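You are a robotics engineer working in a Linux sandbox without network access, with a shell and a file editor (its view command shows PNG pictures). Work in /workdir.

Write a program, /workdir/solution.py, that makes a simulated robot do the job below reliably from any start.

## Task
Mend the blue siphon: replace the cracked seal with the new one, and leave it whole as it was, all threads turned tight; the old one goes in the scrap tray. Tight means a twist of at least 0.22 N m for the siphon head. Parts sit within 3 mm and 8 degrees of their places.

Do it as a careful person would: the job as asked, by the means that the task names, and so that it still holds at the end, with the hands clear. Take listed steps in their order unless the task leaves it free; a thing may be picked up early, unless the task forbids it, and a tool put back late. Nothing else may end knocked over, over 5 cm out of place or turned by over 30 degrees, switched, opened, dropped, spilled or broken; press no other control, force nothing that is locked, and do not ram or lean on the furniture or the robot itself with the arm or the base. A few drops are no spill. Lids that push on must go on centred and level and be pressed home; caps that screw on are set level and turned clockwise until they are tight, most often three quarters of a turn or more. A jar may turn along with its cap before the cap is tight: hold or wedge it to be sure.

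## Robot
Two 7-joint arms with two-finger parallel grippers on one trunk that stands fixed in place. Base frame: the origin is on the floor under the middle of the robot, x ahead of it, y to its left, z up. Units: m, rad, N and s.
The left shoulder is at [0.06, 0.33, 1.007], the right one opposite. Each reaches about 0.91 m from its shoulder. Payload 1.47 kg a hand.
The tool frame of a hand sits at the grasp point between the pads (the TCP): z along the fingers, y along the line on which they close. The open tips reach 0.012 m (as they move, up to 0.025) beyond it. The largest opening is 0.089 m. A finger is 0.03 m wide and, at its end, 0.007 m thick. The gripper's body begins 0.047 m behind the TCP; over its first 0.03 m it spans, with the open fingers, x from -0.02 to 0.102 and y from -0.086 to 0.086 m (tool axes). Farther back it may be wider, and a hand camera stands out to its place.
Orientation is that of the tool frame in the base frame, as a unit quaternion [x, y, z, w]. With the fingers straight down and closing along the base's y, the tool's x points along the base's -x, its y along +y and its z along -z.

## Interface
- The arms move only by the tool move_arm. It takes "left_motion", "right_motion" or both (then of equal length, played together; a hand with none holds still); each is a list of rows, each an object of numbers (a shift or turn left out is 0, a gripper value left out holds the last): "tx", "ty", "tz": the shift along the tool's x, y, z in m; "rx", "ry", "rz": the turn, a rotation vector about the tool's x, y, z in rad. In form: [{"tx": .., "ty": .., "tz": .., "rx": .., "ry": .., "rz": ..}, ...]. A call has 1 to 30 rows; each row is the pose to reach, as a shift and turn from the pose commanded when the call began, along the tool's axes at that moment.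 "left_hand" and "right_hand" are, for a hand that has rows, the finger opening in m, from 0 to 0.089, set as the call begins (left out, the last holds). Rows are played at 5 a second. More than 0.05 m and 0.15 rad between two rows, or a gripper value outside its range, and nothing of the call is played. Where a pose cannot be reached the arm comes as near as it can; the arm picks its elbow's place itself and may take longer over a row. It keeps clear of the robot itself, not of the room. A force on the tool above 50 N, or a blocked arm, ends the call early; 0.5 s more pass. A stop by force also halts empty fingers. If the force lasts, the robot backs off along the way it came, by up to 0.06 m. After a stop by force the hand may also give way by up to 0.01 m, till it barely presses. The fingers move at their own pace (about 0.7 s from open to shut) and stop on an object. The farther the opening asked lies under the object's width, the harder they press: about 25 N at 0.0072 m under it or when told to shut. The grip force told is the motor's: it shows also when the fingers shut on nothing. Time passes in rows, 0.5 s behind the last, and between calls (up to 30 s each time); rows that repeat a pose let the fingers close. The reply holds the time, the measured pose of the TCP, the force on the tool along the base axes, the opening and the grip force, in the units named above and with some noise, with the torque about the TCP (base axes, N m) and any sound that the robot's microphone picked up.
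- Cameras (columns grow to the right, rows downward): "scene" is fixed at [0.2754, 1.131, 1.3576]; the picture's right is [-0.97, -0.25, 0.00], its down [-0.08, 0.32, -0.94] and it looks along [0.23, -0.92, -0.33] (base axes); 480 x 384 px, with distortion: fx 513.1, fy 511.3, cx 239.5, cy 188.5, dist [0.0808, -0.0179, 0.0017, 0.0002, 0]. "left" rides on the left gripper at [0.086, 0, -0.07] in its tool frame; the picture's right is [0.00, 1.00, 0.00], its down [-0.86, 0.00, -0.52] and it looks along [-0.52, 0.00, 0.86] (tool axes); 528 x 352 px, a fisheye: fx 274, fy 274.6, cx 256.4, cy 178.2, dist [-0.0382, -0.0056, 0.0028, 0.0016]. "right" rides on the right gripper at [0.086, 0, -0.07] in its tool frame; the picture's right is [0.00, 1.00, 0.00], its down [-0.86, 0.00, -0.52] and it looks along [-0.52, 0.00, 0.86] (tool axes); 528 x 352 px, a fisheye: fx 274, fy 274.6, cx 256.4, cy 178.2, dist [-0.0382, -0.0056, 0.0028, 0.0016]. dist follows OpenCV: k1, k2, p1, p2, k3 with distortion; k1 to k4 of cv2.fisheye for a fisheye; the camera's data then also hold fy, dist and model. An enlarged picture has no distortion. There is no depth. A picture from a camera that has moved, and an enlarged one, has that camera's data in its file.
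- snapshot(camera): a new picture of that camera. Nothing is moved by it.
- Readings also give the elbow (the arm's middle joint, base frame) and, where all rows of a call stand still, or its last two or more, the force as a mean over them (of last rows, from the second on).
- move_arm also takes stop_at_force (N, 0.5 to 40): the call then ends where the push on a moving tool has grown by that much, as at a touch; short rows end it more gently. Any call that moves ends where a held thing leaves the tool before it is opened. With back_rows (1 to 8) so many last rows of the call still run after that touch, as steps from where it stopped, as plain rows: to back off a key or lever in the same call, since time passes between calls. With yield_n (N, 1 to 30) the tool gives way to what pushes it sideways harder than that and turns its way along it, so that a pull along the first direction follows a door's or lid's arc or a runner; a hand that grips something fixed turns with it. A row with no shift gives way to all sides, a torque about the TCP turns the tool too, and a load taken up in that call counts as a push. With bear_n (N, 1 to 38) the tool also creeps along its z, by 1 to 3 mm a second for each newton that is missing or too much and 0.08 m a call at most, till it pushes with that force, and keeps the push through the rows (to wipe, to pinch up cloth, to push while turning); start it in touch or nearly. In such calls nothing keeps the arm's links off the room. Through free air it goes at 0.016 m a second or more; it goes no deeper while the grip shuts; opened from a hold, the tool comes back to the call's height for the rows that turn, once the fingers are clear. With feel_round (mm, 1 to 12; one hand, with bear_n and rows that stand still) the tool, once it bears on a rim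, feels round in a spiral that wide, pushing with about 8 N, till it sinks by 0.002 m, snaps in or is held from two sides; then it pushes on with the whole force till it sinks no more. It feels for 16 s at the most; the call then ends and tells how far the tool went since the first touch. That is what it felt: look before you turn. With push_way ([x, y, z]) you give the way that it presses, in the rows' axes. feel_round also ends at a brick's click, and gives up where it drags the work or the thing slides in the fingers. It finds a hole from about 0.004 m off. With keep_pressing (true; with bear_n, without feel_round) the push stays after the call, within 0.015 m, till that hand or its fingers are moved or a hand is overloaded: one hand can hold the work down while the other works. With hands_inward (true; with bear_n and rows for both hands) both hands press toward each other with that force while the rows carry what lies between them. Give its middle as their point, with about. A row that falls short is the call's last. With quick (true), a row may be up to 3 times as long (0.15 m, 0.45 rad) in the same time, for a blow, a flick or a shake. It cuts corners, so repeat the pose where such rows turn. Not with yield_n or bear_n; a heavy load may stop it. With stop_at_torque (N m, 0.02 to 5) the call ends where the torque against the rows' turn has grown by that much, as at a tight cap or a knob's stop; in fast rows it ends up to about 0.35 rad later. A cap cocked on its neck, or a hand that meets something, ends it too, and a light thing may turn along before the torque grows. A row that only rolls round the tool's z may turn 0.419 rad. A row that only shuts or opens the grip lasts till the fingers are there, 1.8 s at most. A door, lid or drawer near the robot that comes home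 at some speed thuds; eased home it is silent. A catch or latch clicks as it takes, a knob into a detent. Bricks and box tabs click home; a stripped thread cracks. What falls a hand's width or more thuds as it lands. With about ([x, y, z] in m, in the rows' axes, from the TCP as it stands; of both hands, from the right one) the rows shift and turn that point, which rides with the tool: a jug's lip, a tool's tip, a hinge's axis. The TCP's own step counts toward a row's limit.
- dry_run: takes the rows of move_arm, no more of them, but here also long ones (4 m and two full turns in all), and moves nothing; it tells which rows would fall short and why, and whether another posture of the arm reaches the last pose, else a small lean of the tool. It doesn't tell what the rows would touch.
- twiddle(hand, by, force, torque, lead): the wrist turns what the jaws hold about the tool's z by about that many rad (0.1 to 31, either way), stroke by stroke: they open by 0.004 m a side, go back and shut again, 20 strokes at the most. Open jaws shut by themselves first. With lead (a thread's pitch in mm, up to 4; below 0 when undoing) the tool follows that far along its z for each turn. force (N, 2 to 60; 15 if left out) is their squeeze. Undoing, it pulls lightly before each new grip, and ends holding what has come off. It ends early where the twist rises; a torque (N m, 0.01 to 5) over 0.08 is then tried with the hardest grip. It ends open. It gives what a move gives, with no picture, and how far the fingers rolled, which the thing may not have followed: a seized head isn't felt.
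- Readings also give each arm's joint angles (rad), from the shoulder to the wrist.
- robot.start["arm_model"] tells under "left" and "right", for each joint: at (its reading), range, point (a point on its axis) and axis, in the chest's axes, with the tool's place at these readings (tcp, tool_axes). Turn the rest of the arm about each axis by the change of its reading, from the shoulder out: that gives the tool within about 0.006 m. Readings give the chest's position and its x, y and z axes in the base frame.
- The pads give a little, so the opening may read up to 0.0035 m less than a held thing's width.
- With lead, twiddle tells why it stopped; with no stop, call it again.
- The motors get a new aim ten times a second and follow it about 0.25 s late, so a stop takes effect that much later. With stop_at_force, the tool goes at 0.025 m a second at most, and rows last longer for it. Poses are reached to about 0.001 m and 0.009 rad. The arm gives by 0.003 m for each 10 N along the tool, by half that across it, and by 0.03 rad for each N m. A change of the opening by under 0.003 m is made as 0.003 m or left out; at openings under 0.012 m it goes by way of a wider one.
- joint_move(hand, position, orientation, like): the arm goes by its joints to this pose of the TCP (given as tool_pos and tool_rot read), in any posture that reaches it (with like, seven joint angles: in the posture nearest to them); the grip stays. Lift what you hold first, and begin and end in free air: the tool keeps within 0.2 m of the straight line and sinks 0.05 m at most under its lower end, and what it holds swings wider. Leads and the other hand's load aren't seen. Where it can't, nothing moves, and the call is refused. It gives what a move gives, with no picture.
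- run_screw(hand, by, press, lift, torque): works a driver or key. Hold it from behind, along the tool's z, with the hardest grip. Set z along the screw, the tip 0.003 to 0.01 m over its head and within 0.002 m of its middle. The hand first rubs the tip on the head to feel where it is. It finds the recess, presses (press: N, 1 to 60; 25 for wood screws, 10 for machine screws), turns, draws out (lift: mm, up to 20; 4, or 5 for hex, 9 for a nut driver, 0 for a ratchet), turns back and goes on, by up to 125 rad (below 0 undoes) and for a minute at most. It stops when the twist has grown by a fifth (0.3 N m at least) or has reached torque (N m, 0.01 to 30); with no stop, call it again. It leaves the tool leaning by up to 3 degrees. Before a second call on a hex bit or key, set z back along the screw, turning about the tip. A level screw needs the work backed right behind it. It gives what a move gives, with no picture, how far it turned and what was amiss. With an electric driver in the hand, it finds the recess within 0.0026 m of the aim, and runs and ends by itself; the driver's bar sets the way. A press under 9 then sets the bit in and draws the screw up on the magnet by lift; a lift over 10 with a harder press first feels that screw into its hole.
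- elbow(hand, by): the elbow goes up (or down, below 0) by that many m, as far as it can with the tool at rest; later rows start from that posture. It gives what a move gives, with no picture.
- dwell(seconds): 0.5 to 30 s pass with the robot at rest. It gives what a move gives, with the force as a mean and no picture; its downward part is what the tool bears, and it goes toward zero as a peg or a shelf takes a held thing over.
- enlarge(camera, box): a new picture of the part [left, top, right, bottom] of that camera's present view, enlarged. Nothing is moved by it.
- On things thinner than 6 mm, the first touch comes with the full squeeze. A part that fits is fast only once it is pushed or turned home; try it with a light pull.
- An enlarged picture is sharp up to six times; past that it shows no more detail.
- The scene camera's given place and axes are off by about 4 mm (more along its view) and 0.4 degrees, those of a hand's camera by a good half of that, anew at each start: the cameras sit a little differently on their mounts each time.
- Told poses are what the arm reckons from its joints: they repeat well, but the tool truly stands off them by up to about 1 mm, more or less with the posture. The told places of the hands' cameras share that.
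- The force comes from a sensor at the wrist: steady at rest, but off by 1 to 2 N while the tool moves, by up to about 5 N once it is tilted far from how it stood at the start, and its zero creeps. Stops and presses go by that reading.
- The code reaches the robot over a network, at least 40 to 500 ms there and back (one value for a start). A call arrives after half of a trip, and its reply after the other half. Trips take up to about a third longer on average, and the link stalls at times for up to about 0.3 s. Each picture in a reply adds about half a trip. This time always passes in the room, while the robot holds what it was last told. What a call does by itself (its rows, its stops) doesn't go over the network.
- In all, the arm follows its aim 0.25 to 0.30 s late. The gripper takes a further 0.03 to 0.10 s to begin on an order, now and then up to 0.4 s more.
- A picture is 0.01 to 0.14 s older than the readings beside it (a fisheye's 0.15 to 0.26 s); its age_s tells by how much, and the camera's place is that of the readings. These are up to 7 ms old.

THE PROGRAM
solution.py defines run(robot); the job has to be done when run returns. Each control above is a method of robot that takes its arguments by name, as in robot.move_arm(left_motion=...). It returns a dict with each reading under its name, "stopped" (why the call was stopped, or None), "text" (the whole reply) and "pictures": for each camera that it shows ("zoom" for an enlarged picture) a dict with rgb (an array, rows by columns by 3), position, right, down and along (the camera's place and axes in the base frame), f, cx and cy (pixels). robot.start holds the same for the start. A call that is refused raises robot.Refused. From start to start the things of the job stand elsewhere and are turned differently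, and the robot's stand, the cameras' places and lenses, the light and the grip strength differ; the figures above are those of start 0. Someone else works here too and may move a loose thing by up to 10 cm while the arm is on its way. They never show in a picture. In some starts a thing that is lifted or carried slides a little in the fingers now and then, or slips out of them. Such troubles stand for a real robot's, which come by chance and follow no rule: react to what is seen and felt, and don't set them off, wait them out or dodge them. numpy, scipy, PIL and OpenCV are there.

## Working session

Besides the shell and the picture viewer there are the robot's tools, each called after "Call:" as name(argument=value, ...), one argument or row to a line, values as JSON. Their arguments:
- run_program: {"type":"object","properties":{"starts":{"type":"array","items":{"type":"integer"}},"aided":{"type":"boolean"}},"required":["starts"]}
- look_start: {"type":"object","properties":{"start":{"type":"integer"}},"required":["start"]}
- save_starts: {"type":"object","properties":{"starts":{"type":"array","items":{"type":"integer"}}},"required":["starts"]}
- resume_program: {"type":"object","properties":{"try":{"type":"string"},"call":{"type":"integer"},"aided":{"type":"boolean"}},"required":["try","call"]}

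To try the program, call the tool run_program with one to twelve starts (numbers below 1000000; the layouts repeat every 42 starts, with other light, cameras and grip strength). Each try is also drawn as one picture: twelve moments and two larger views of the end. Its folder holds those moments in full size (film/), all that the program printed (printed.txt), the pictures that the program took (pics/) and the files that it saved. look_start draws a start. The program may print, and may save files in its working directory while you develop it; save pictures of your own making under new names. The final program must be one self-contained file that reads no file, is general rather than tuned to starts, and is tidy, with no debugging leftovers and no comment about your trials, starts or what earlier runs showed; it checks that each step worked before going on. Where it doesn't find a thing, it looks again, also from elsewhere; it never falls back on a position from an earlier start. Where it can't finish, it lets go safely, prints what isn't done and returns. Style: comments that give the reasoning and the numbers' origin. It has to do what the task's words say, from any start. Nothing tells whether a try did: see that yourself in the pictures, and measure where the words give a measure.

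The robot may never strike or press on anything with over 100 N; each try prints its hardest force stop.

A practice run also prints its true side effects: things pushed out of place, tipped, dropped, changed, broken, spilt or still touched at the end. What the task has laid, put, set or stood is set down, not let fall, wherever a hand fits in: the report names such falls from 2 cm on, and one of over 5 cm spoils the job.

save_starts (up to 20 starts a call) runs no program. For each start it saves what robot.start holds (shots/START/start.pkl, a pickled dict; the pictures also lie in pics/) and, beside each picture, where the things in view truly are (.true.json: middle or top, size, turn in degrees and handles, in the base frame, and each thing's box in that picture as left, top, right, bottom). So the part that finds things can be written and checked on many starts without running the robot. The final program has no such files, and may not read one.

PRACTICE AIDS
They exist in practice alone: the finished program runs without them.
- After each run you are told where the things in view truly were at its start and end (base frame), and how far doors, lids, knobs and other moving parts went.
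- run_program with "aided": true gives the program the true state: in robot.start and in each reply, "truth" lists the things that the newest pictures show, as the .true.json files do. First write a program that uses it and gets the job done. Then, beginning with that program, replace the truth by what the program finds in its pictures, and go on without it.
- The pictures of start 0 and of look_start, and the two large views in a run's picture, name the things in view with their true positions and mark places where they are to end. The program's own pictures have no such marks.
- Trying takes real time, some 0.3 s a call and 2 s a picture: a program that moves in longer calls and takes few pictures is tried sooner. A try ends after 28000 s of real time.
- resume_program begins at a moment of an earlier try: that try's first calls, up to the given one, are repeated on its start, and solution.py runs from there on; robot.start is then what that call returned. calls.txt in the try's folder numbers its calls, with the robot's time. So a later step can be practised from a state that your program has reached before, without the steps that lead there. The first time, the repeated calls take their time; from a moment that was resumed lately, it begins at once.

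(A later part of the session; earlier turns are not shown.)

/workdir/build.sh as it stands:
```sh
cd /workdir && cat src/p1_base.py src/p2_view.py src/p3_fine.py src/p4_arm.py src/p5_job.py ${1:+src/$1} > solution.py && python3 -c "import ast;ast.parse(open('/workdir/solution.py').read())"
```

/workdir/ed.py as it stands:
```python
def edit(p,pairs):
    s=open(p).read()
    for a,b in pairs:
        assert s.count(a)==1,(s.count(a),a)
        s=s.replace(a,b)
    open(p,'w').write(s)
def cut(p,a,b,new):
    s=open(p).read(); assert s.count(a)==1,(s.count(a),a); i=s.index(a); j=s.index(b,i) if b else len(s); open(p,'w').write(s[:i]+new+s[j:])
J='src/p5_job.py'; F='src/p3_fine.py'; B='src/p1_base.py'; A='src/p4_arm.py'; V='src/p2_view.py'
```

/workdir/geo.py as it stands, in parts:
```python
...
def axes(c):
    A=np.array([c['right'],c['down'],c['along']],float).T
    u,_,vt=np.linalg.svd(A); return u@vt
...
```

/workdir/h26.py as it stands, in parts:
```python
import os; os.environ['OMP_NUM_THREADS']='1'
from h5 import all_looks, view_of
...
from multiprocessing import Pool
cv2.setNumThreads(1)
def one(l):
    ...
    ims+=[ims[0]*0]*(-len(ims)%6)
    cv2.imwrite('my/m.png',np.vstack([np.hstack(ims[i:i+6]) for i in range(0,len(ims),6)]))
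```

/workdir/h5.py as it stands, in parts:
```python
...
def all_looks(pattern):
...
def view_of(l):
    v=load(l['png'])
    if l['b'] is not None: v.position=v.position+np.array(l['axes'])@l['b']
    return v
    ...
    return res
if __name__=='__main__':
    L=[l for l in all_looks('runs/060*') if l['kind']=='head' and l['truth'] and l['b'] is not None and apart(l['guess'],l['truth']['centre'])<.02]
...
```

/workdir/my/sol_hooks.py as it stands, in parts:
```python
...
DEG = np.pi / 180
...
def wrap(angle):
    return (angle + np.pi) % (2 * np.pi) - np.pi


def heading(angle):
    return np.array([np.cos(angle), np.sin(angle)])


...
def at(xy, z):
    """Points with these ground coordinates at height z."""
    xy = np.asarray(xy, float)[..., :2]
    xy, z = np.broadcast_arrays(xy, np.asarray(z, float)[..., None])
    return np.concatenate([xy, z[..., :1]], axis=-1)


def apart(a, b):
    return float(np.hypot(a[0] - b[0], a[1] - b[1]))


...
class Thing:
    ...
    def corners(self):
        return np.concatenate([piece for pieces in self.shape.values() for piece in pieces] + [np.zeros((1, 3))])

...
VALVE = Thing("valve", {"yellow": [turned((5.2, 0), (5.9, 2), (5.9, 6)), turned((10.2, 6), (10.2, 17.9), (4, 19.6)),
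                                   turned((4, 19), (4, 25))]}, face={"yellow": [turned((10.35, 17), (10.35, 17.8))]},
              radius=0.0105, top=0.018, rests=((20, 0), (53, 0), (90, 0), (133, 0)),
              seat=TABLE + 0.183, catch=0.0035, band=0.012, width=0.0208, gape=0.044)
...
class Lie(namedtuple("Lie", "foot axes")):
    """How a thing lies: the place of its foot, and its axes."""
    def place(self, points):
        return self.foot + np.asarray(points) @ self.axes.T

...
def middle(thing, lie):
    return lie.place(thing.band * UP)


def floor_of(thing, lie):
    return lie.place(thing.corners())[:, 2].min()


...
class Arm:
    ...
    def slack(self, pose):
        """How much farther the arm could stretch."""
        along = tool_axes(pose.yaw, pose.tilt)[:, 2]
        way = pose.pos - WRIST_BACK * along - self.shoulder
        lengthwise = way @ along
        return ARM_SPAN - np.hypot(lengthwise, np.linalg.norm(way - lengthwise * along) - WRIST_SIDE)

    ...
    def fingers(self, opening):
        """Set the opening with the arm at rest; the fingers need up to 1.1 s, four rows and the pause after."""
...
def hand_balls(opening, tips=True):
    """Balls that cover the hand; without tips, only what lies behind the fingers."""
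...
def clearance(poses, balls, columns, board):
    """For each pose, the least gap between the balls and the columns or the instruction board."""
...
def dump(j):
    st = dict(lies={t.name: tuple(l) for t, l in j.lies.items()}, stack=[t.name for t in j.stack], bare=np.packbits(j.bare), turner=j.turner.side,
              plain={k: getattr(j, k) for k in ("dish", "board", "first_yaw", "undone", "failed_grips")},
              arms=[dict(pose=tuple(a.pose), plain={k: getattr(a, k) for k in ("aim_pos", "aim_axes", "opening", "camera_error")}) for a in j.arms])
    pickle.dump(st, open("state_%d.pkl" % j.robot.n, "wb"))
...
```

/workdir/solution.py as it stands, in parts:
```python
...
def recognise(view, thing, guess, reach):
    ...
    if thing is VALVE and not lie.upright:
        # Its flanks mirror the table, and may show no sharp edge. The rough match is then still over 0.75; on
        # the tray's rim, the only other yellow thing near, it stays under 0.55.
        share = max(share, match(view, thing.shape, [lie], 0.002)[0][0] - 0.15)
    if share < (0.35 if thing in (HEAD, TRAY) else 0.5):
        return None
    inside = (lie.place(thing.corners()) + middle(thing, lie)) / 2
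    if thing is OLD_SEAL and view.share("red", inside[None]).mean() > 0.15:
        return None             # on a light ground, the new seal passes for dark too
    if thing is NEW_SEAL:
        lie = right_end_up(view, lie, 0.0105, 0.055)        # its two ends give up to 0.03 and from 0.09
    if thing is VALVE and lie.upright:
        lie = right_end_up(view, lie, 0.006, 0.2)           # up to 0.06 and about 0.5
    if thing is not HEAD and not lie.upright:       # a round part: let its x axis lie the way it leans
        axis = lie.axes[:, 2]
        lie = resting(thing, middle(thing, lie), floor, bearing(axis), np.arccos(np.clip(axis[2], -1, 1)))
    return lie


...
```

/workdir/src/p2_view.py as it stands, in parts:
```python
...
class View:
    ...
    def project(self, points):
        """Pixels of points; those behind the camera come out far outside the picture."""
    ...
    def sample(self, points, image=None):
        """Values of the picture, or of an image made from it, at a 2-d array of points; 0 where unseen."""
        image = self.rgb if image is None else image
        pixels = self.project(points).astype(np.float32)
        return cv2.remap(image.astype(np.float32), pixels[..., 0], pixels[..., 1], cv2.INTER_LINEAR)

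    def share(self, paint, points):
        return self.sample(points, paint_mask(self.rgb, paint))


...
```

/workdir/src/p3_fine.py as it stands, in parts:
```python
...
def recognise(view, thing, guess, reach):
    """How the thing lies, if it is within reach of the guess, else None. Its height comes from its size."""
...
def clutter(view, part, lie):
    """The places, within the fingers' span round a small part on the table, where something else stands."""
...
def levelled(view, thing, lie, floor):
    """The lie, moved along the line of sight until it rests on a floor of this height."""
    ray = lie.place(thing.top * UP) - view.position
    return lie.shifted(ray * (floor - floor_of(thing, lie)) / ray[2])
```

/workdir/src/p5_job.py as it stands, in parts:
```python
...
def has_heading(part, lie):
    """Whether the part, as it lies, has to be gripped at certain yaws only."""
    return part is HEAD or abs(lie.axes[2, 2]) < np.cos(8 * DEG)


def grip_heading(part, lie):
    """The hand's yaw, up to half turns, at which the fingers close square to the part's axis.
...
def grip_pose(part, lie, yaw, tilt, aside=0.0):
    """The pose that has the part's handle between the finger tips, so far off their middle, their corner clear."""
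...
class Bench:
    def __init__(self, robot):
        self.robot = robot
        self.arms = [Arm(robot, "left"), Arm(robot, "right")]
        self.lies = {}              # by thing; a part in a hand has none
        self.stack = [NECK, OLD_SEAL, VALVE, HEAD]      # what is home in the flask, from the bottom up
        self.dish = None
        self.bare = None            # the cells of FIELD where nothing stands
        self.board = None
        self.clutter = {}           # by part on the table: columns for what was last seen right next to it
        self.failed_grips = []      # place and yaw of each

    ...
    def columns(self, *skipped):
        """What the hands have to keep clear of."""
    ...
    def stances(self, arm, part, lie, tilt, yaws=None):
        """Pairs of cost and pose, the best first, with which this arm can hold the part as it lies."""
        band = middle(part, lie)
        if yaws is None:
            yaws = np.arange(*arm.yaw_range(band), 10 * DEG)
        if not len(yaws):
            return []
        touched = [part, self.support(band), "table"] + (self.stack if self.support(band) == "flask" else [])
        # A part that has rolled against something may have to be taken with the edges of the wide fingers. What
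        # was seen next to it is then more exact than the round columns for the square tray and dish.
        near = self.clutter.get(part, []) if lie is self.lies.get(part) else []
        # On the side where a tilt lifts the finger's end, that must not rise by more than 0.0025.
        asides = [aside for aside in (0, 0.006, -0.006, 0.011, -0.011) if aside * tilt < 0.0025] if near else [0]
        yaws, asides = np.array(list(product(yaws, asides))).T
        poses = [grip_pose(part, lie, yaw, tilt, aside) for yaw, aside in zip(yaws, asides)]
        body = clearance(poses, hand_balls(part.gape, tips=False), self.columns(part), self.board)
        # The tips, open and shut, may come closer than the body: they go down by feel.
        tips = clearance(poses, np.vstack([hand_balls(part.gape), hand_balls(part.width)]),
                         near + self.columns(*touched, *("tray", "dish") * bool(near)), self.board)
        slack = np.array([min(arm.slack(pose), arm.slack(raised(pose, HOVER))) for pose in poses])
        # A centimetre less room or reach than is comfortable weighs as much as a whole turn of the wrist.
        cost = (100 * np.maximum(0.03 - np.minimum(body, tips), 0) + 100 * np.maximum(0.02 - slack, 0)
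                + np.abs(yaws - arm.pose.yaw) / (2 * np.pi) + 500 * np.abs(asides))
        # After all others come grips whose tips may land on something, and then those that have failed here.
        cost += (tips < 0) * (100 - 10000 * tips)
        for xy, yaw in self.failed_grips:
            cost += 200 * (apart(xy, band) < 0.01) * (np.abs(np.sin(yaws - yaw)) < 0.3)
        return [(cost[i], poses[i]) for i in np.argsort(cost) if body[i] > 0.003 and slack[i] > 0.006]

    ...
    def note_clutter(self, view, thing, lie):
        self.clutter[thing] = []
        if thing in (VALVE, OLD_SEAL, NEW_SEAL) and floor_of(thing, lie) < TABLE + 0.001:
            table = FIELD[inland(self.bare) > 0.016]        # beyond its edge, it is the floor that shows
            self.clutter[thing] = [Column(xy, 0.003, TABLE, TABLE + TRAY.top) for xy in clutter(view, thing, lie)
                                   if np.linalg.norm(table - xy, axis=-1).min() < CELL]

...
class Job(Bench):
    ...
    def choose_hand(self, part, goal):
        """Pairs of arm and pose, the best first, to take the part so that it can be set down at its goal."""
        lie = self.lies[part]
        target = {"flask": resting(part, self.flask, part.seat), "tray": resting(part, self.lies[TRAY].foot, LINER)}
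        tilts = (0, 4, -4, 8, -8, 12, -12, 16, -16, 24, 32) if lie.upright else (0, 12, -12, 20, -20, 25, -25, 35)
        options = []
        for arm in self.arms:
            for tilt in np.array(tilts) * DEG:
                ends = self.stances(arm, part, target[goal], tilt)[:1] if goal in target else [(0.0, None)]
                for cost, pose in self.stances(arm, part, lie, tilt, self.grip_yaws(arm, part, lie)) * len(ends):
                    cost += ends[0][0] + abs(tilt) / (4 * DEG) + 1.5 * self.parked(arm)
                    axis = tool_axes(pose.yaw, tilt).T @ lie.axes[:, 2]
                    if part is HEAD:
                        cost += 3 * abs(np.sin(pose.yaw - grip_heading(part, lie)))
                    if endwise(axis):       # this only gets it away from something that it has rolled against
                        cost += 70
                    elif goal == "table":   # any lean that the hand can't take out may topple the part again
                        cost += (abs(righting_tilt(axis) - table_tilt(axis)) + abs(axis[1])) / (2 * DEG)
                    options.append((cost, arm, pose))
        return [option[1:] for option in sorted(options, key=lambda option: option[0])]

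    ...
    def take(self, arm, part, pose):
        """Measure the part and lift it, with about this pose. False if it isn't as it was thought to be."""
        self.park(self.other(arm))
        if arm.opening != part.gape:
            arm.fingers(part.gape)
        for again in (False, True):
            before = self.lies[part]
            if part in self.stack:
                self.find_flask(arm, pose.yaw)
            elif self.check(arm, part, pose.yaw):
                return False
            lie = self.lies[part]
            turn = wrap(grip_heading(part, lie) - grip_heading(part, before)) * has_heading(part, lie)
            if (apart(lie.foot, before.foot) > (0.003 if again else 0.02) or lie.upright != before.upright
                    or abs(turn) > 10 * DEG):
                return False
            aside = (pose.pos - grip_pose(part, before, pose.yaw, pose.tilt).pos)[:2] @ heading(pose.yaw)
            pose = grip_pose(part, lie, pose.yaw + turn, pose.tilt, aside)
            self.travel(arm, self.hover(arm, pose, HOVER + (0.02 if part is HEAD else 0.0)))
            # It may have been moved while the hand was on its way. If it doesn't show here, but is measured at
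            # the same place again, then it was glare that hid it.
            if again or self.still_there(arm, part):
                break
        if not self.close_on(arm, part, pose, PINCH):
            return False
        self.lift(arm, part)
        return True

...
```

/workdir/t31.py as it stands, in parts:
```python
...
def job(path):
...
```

```bash
cd /workdir; python3 - <<'EOF'
from ed import *
edit(J,[('''        # A part that has rolled against something may have to be taken with the edges of the wide fingers. What
        # was seen next to it is then more exact than the round columns for the square tray and dish.
        near = self.clutter.get(part, []) if lie is self.lies.get(part) else []
        # On the side where a tilt lifts the finger's end, that must not rise by more than 0.0025.
        asides = [aside for aside in (0, 0.006, -0.006, 0.011, -0.011) if aside * tilt < 0.0025] if near else [0]
        yaws, asides''','''        near, asides = [], [0.0]
        if part in self.clutter and lie is self.lies.get(part):
            # What was seen next to the part is more exact than the round columns for the square tray and dish.
            near = self.clutter[part]
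            touched += ["tray", "dish"] * bool(near)
            # If it has rolled against something, it has to be taken with the edges of the wide fingers; but
            # not with one that the tilt lifts by more than 0.0025.
            asides += [aside for aside in (0.006, -0.006, 0.011, -0.011) if aside * tilt < 0.0025]
        yaws, asides'''),
('''        tips = clearance(poses, np.vstack([hand_balls(part.gape), hand_balls(part.width)]),
                         near + self.columns(*touched, *("tray", "dish") * bool(near)), self.board)
''','''        fingers = np.vstack([hand_balls(part.gape), hand_balls(part.width)])
        tips = clearance(poses, fingers, near + self.columns(*touched), self.board)
'''),
('''        self.clutter[thing] = []
        if thing in''','''        self.clutter.pop(thing, None)
        if thing in'''),
('''# by part on the table: columns''','''# by small part on the table: columns'''),
('''(0, 12, -12, 20, -20, 25, -25, 35)''','''(0, 12, -12, 20, -20, 25, -25, 35, 50)'''),
('''            turn = wrap(grip_heading(part, lie) - grip_heading(part, before)) * has_heading(part, lie)
            if (apart(lie.foot, before.foot) > (0.003 if again else 0.02) or lie.upright != before.upright
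                    or abs(turn) > 10 * DEG):
''','''            turn = wrap(2 * (grip_heading(part, lie) - grip_heading(part, before))) / 2 * has_heading(part, lie)
            moved = apart(middle(part, lie), middle(part, before))
            if moved > (0.003 if again else 0.02) or lie.upright != before.upright or abs(turn) > 10 * DEG:
'''),
])
EOF
sh build.sh hooks.py
cat > t37.py <<'EOF'
from t31 import *
import time
for d in ('runs/072_start1025','runs/073_start1033','runs/073_start1028'):
    p=sorted(glob.glob(d+'/state_*.pkl'),key=lambda p:int(p.split('_')[-1][:-4]))[-1]
    j=job(p); j.failed_grips=[]; j.clutter[VALVE]=[]; lie=j.lies[VALVE]; print(d,j.board,middle(VALVE,lie)*1000,lie.axes[:,2]*100)
    t=time.time(); o=j.choose_hand(VALVE,'table'); print(len(o),time.time()-t)
    for arm,p in o[:4]:
        aside=(p.pos-grip_pose(VALVE,lie,p.yaw,p.tilt).pos)[:2]@heading(p.yaw)
        print('  ',arm.side,round(p.yaw/DEG),round(p.tilt/DEG),round(aside*1000),'slack',round(arm.slack(p)*1000),'tips',clearance([p],hand_balls(.044),j.columns(VALVE,'table'),j.board)*1000)
EOF
python3 t37.py; tail -12 runs/073_start1033/log.txt | cut -c1-200
```

```text
runs/072_start1025 0.8520000000000005 [857.8 -21.2 751.5] [-94.8   9.7 -30.3]
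16 0.22161006927490234
   right -166 50 0 slack 30 tips [-9.6]
   right -156 50 0 slack 31 tips [-13.5]
   left 154 50 0 slack 15 tips [-14.2]
   right -166 50 -6 slack 24 tips [-14.8]
runs/073_start1033 0.8720000000000006 [887.4 -82.5 751.7] [-78.2   9.6  61.5]
15 0.21138334274291992
   right -177 50 0 slack 20 tips [-13.6]
   right -187 50 0 slack 12 tips [-15.3]
   right -167 50 0 slack 23 tips [-17.8]
   right -177 50 -6 slack 14 tips [-19.]
runs/073_start1028 0.7640000000000005 [502.2 -56.9 751.6] [-46.2  61.3 -64.1]
53 0.2149958610534668
   right -233 -12 -11 slack 194 tips [3.9]
   left 127 -12 -11 slack 69 tips [3.9]
   right -233 -20 -6 slack 186 tips [0.]
   left 127 -20 -6 slack 36 tips [0.]
    dump(self); return _step(self)
                       ~~~~~^^^^^^
  File "solution.py", line 1720, in step
    self.move(VALVE, "flask")
    ~~~~~~~~~^^^^^^^^^^^^^^^^
  File "solution.py", line 1826, in g
    res = f(self, *a, **k)
  File "solution.py", line 1507, in move
    raise Unfinished(f"neither hand has the reach and the room to move the {part.name}")
<run_path>.Unfinished: neither hand has the reach and the room to move the valve

515 calls 515
```

```bash
cd /workdir; cat > h27.py <<'EOF'
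import os; os.environ['OMP_NUM_THREADS']='1'
from h5 import *
cv2.setNumThreads(1)
def ring(view,lie,z,r,img):
    radii = r + np.arange(-0.001, 0.0011, 0.00025)
    shade = view.sample(lie.place(at(radii[:, None, None] * heading(np.arange(0, 360, 5) * DEG).T, z)),img)
    return np.abs(shade[4:] - shade[:-4]).max(axis=0)
def one(l):
    v=view_of(l); g=Lie(np.array(l['guess']),np.array(l['gaxes'])); lie=recognise(v,VALVE,g,.025)
    if lie is None: return None
    lie=levelled(v,VALVE,lie,floor_of(VALVE,g))
    if apart(middle(VALVE,lie),l['truth']['centre'])>.006: return None
    lean=np.arccos(lie.axes[2,2])/DEG
    c=middle(VALVE,lie); px=v.project(c); s=v.picture['f']*.018/np.linalg.norm(c-v.position)
    M=np.array([[100/s,0,100-px[0]*100/s],[0,100/s,100-px[1]*100/s]]); im=cv2.warpAffine(v.rgb[:,:,::-1].copy(),M,(200,200))
    sight=v.position-c; facing=sight@lie.axes[:,2]/np.linalg.norm(sight)
    cv2.putText(im,'%s %d'%(l['png'].split('start')[1].split('/')[0],l['call']),(2,12),0,.45,(0,255,255))
    cv2.putText(im,'T%d S%d f%.2f'%(l['truth']['tilt'],lean,facing),(2,195),0,.5,(0,255,0) if abs(lean-l['truth']['tilt'])<20 else (0,0,255),2)
    return l['png'],l['truth']['tilt'],lean,im
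if __name__=='__main__':
    L=[l for l in all_looks('runs/06*')+all_looks('runs/07[0-3]*') if l['kind']=='valve' and l['truth'] and l['truth'].get('tilt') in (50,51,52,130,131,132)]
    S={}
    for l in L: S[(l['png'].split('/pics')[0],*np.round(np.array(l['cam'][:3])/.01))]=l
    pickle.dump(list(S.values()),open('my/tilted.pkl','wb'))
    with Pool() as P: R=[r for r in P.map(one,list(S.values()),1) if r]
    print(len(S),len(R),sum(abs(r[1]-r[2])>20 for r in R))
    ims=[r[3] for r in R][:63]
    ims+=[ims[0]*0]*(-len(ims)%9)
    cv2.imwrite('my/m.png',np.vstack([np.hstack(ims[i:i+9]) for i in range(0,len(ims),9)]))
EOF
sed -i 's/^cv2.setNumThreads(1)/import pickle; cv2.setNumThreads(1)/' h27.py; time python3 h27.py
```

```text
99 89 20
real	0m34.685s
user	0m56.905s
sys	0m9.177s
```

View /workdir/my/m.png

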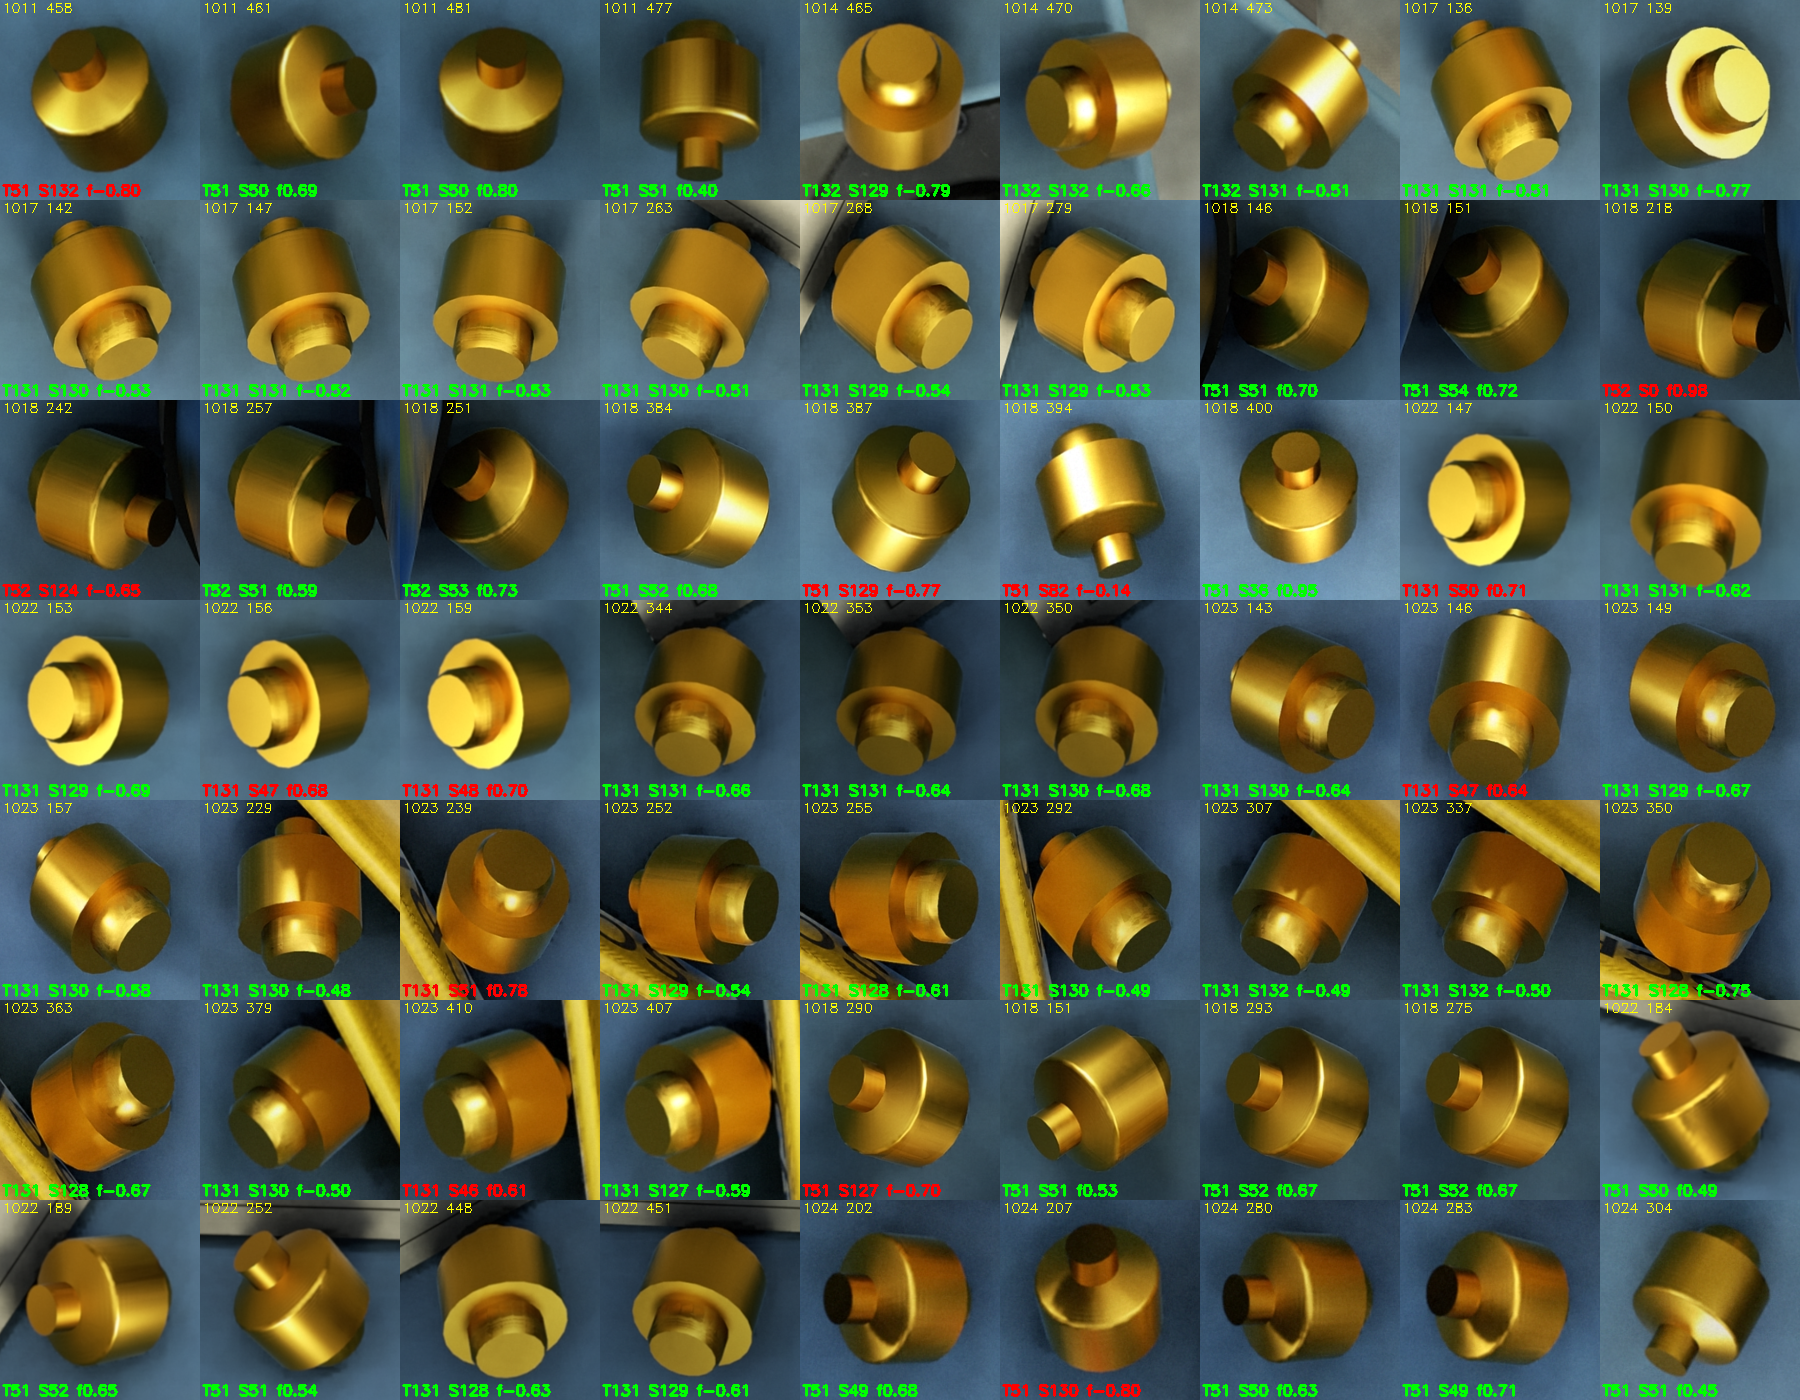

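```bash
cd /workdir; sed -n '/=== drop/,$p' runs/073_start1030/log.txt | grep -v NONE | cut -c1-200 | tail -42 | head -30; python3 - <<'EOF'
from h5 import *
L=[l for l in all_looks('runs/073_start1030') if l['kind']=='valve' and 305<l['call']<345]
M=[l for l in all_looks('runs/073_start1031') if l['kind']=='valve' and apart(l['guess'],[.597,.148])<.04]
print([(l['call'],l['png']) for l in L+M])
ims=[cv2.resize(cv2.imread(l['png']),(400,400)) for l in (L[:4]+M[:4])]
ims+=[ims[0]*0]*(-len(ims)%4)
cv2.imwrite('my/m.png',np.vstack([np.hstack(ims[i:i+4]) for i in range(0,len(ims),4)]))
EOF
```

```text
450 untwist right [-0.3  0.6  0.3  0.7 -0.2  1.8 -1.6] -> [-0.2  0.6  0.   0.7 -0.   1.8 -1.7] [-0.5 -0.4  0.1]
451 Traceback (most recent call last):
  File "solution.py", line 1872, in mend
    try: _mend(self)
         ~~~~~^^^^^^
  File "solution.py", line 1729, in mend
    self.step()
    ~~~~~~~~~^^
  File "solution.py", line 1850, in step
    dump(self); return _step(self)
                       ~~~~~^^^^^^
  File "solution.py", line 1720, in step
    self.move(VALVE, "flask")
    ~~~~~~~~~^^^^^^^^^^^^^^^^
  File "solution.py", line 1826, in g
    res = f(self, *a, **k)
  File "solution.py", line 1509, in move
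    if self.take(arm, part, pose):
       ~~~~~~~~~^^^^^^^^^^^^^^^^^
  File "solution.py", line 1826, in g
    res = f(self, *a, **k)
  File "solution.py", line 1298, in take
    elif self.check(arm, part, pose.yaw):
         ~~~~~~~~~~^^^^^^^^^^^^^^^^^^^^^
  File "solution.py", line 1491, in check
    lie = self.find(arm, part, yaw)
  File "solution.py", line 1165, in find
    lie = self.measure(arm, thing, guess, yaw)
  File "solution.py", line 1110, in measure
    second = self.look(arm, thing, guess, side)
[(316, 'runs/073_start1030/pics/362_zoom.png'), (319, 'runs/073_start1030/pics/365_zoom.png'), (326, 'runs/073_start1030/pics/372_zoom.png'), (332, 'runs/073_start1030/pics/379_zoom.png'), (335, 'runs/073_start1030/pics/382_zoom.png'), (338, 'runs/073_start1030/pics/385_zoom.png'), (341, 'runs/073_start1030/pics/388_zoom.png'), (344, 'runs/073_start1030/pics/391_zoom.png'), (248, 'runs/073_start1031/pics/289_zoom.png'), (251, 'runs/073_start1031/pics/292_zoom.png'), (254, 'runs/073_start1031/pics/296_zoom.png'), (259, 'runs/073_start1031/pics/301_zoom.png'), (267, 'runs/073_start1031/pics/310_zoom.png'), (270, 'runs/073_start1031/pics/313_zoom.png'), (285, 'runs/073_start1031/pics/329_zoom.png'), (288, 'runs/073_start1031/pics/332_zoom.png'), (310, 'runs/073_start1031/pics/355_zoom.png'), (313, 'runs/073_start1031/pics/358_zoom.png'), (440, 'runs/073_start1031/pics/492_zoom.png'), (443, 'runs/073_start1031/pics/495_zoom.png'), (453, 'runs/073_start1031/pics/505_zoom.png'), (456, 'runs/073_start1031/pics/508_zoom.png'), (468, 'runs/073_start1031/pics/521_zoom.png'), (471, 'runs/073_start1031/pics/524_zoom.png'), (474, 'runs/073_start1031/pics/527_zoom.png'), (477, 'runs/073_start1031/pics/530_zoom.png'), (483, 'runs/073_start1031/pics/536_zoom.png'), (486, 'runs/073_start1031/pics/539_zoom.png')]
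```

View /workdir/my/m.png

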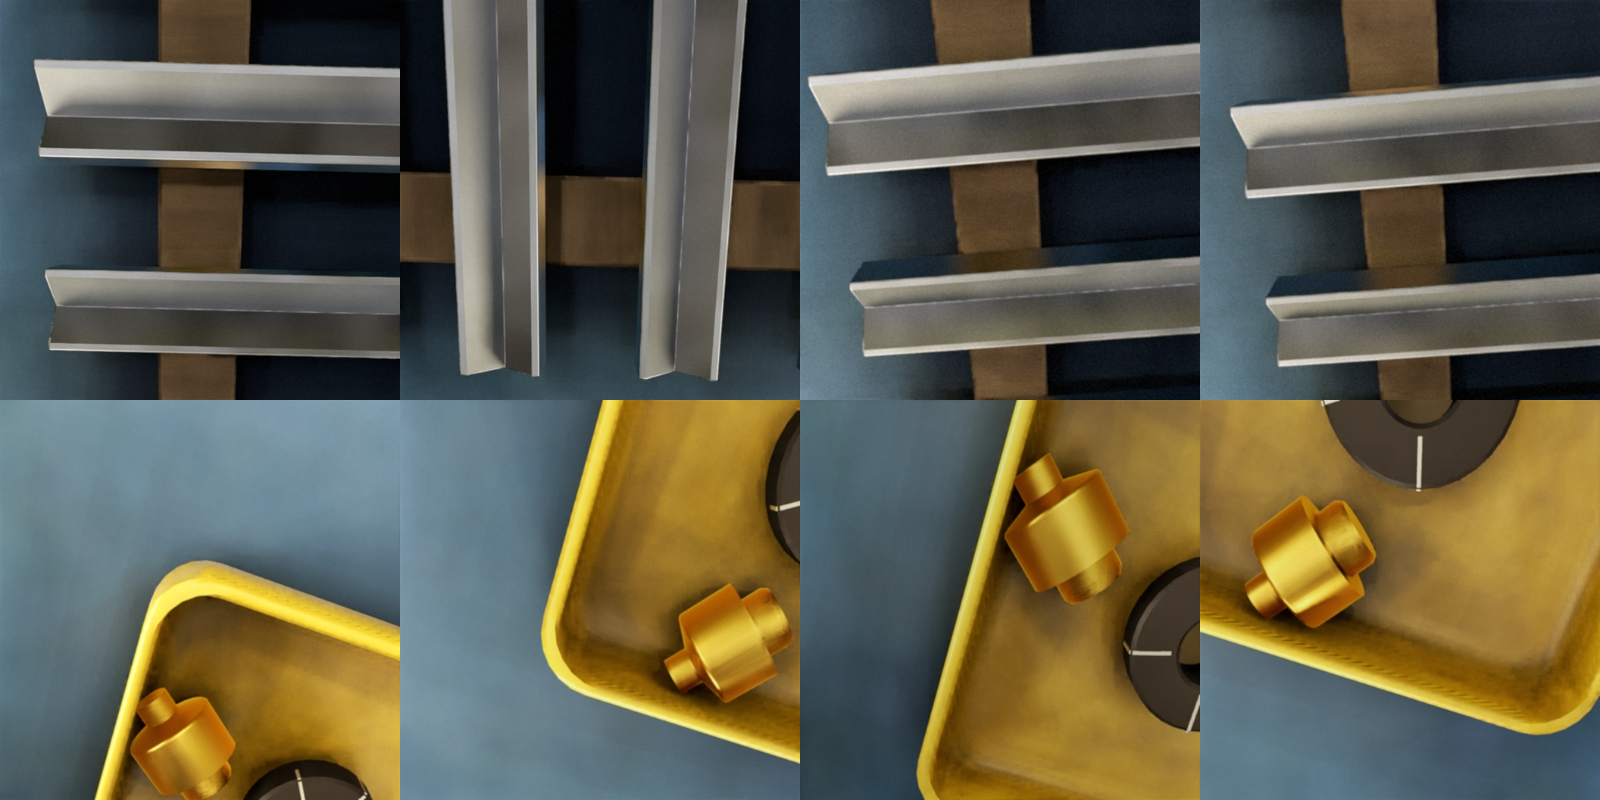

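```bash
cd /workdir; cat > h28.py <<'EOF'
import os; os.environ['OMP_NUM_THREADS']='1'
from h5 import *
cv2.setNumThreads(1)
def one(l):
    v=view_of(l); g=Lie(np.array(l['guess']),np.array(l['gaxes'])); lie=recognise(v,VALVE,g,.025)
    if lie is None: return None
    inside = (lie.place(VALVE.corners()) + middle(VALVE, lie)) / 2
    sh=v.share("yellow", inside[None]).mean()
    hsv=cv2.cvtColor((v.sample(inside[None])/255).astype(np.float32),cv2.COLOR_RGB2HSV)[0]
    lv=levelled(v,VALVE,lie,floor_of(VALVE,g))
    return l['png'][5:],l['call'],bool(l['truth'] and apart(middle(VALVE,lv),l['truth']['centre'])<.008),round(float(sh),2),np.median(hsv,axis=0).round(2).tolist()
if __name__=='__main__':
    L=[l for l in all_looks('runs/065*')+all_looks('runs/07[0-3]*') if l['kind']=='valve']
    S={}
    for l in L: S[(l['png'].split('/pics')[0],*np.round(np.array(l['cam'][:3])/.02))]=l
    with Pool() as P: R=[r for r in P.map(one,list(S.values()),4) if r]
    print(len(S),len(R))
    print('true lowest'); [print(r) for r in sorted([r for r in R if r[2]],key=lambda r:r[3])[:8]]
    print('false'); [print(r) for r in sorted([r for r in R if not r[2]],key=lambda r:r[3])]
EOF
time python3 h28.py | cut -c1-150 | head -50
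```

```text
727 324
true lowest
('073_start1033/pics/559_zoom.png', 505, True, 0.36, [54.08000183105469, 0.5899999737739563, 0.949999988079071])
('065_start1014/pics/526_zoom.png', 473, True, 0.43, [50.97999954223633, 0.6600000262260437, 0.949999988079071])
('072_start1023/pics/382_zoom.png', 337, True, 0.5, [34.189998626708984, 0.949999988079071, 0.550000011920929])
('065_start1014/pics/523_zoom.png', 470, True, 0.52, [44.68000030517578, 0.7799999713897705, 0.7900000214576721])
('073_start1034/pics/277_zoom.png', 237, True, 0.56, [52.34000015258789, 0.6100000143051147, 1.0])
('073_start1024/pics/404_zoom.png', 356, True, 0.57, [44.13999938964844, 0.75, 0.9200000166893005])
('073_start1033/pics/564_zoom.png', 510, True, 0.59, [41.65999984741211, 0.8299999833106995, 0.7599999904632568])
('073_start1028/pics/575_zoom.png', 520, True, 0.66, [40.310001373291016, 0.9200000166893005, 0.33000001311302185])
false
('073_start1030/pics/365_zoom.png', 319, False, 0.0, [31.6200008392334, 0.5, 0.28999999165534973])
real	3m16.764s
user	5m34.824s
sys	0m52.649s
```

```bash
cd /workdir; python3 - <<'EOF'
from ed import *
edit(F,[('''        return None             # on a light ground, the new seal passes for dark too
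''','''        return None             # on a light ground, the new seal passes for dark too
    if thing is VALVE and view.share("yellow", inside[None]).mean() < 0.1:
        return None             # brown makes the same step as brass, which is a third yellow even in glare
''')])
EOF
sh build.sh hooks.py; python3 t34.py 'runs/06[3-9]_start1??'; cat src/x_drop2.py >> solution.py
```

```text
valve {2: 78, 1: 51, 3: 1} tmax 0.9
seal {1: 26, 2: 38, 3: 1} tmax 0.7
head {2: 43, 1: 22} tmax 0.2
moved {0: 158, 1: 37} tmax 0.5
```

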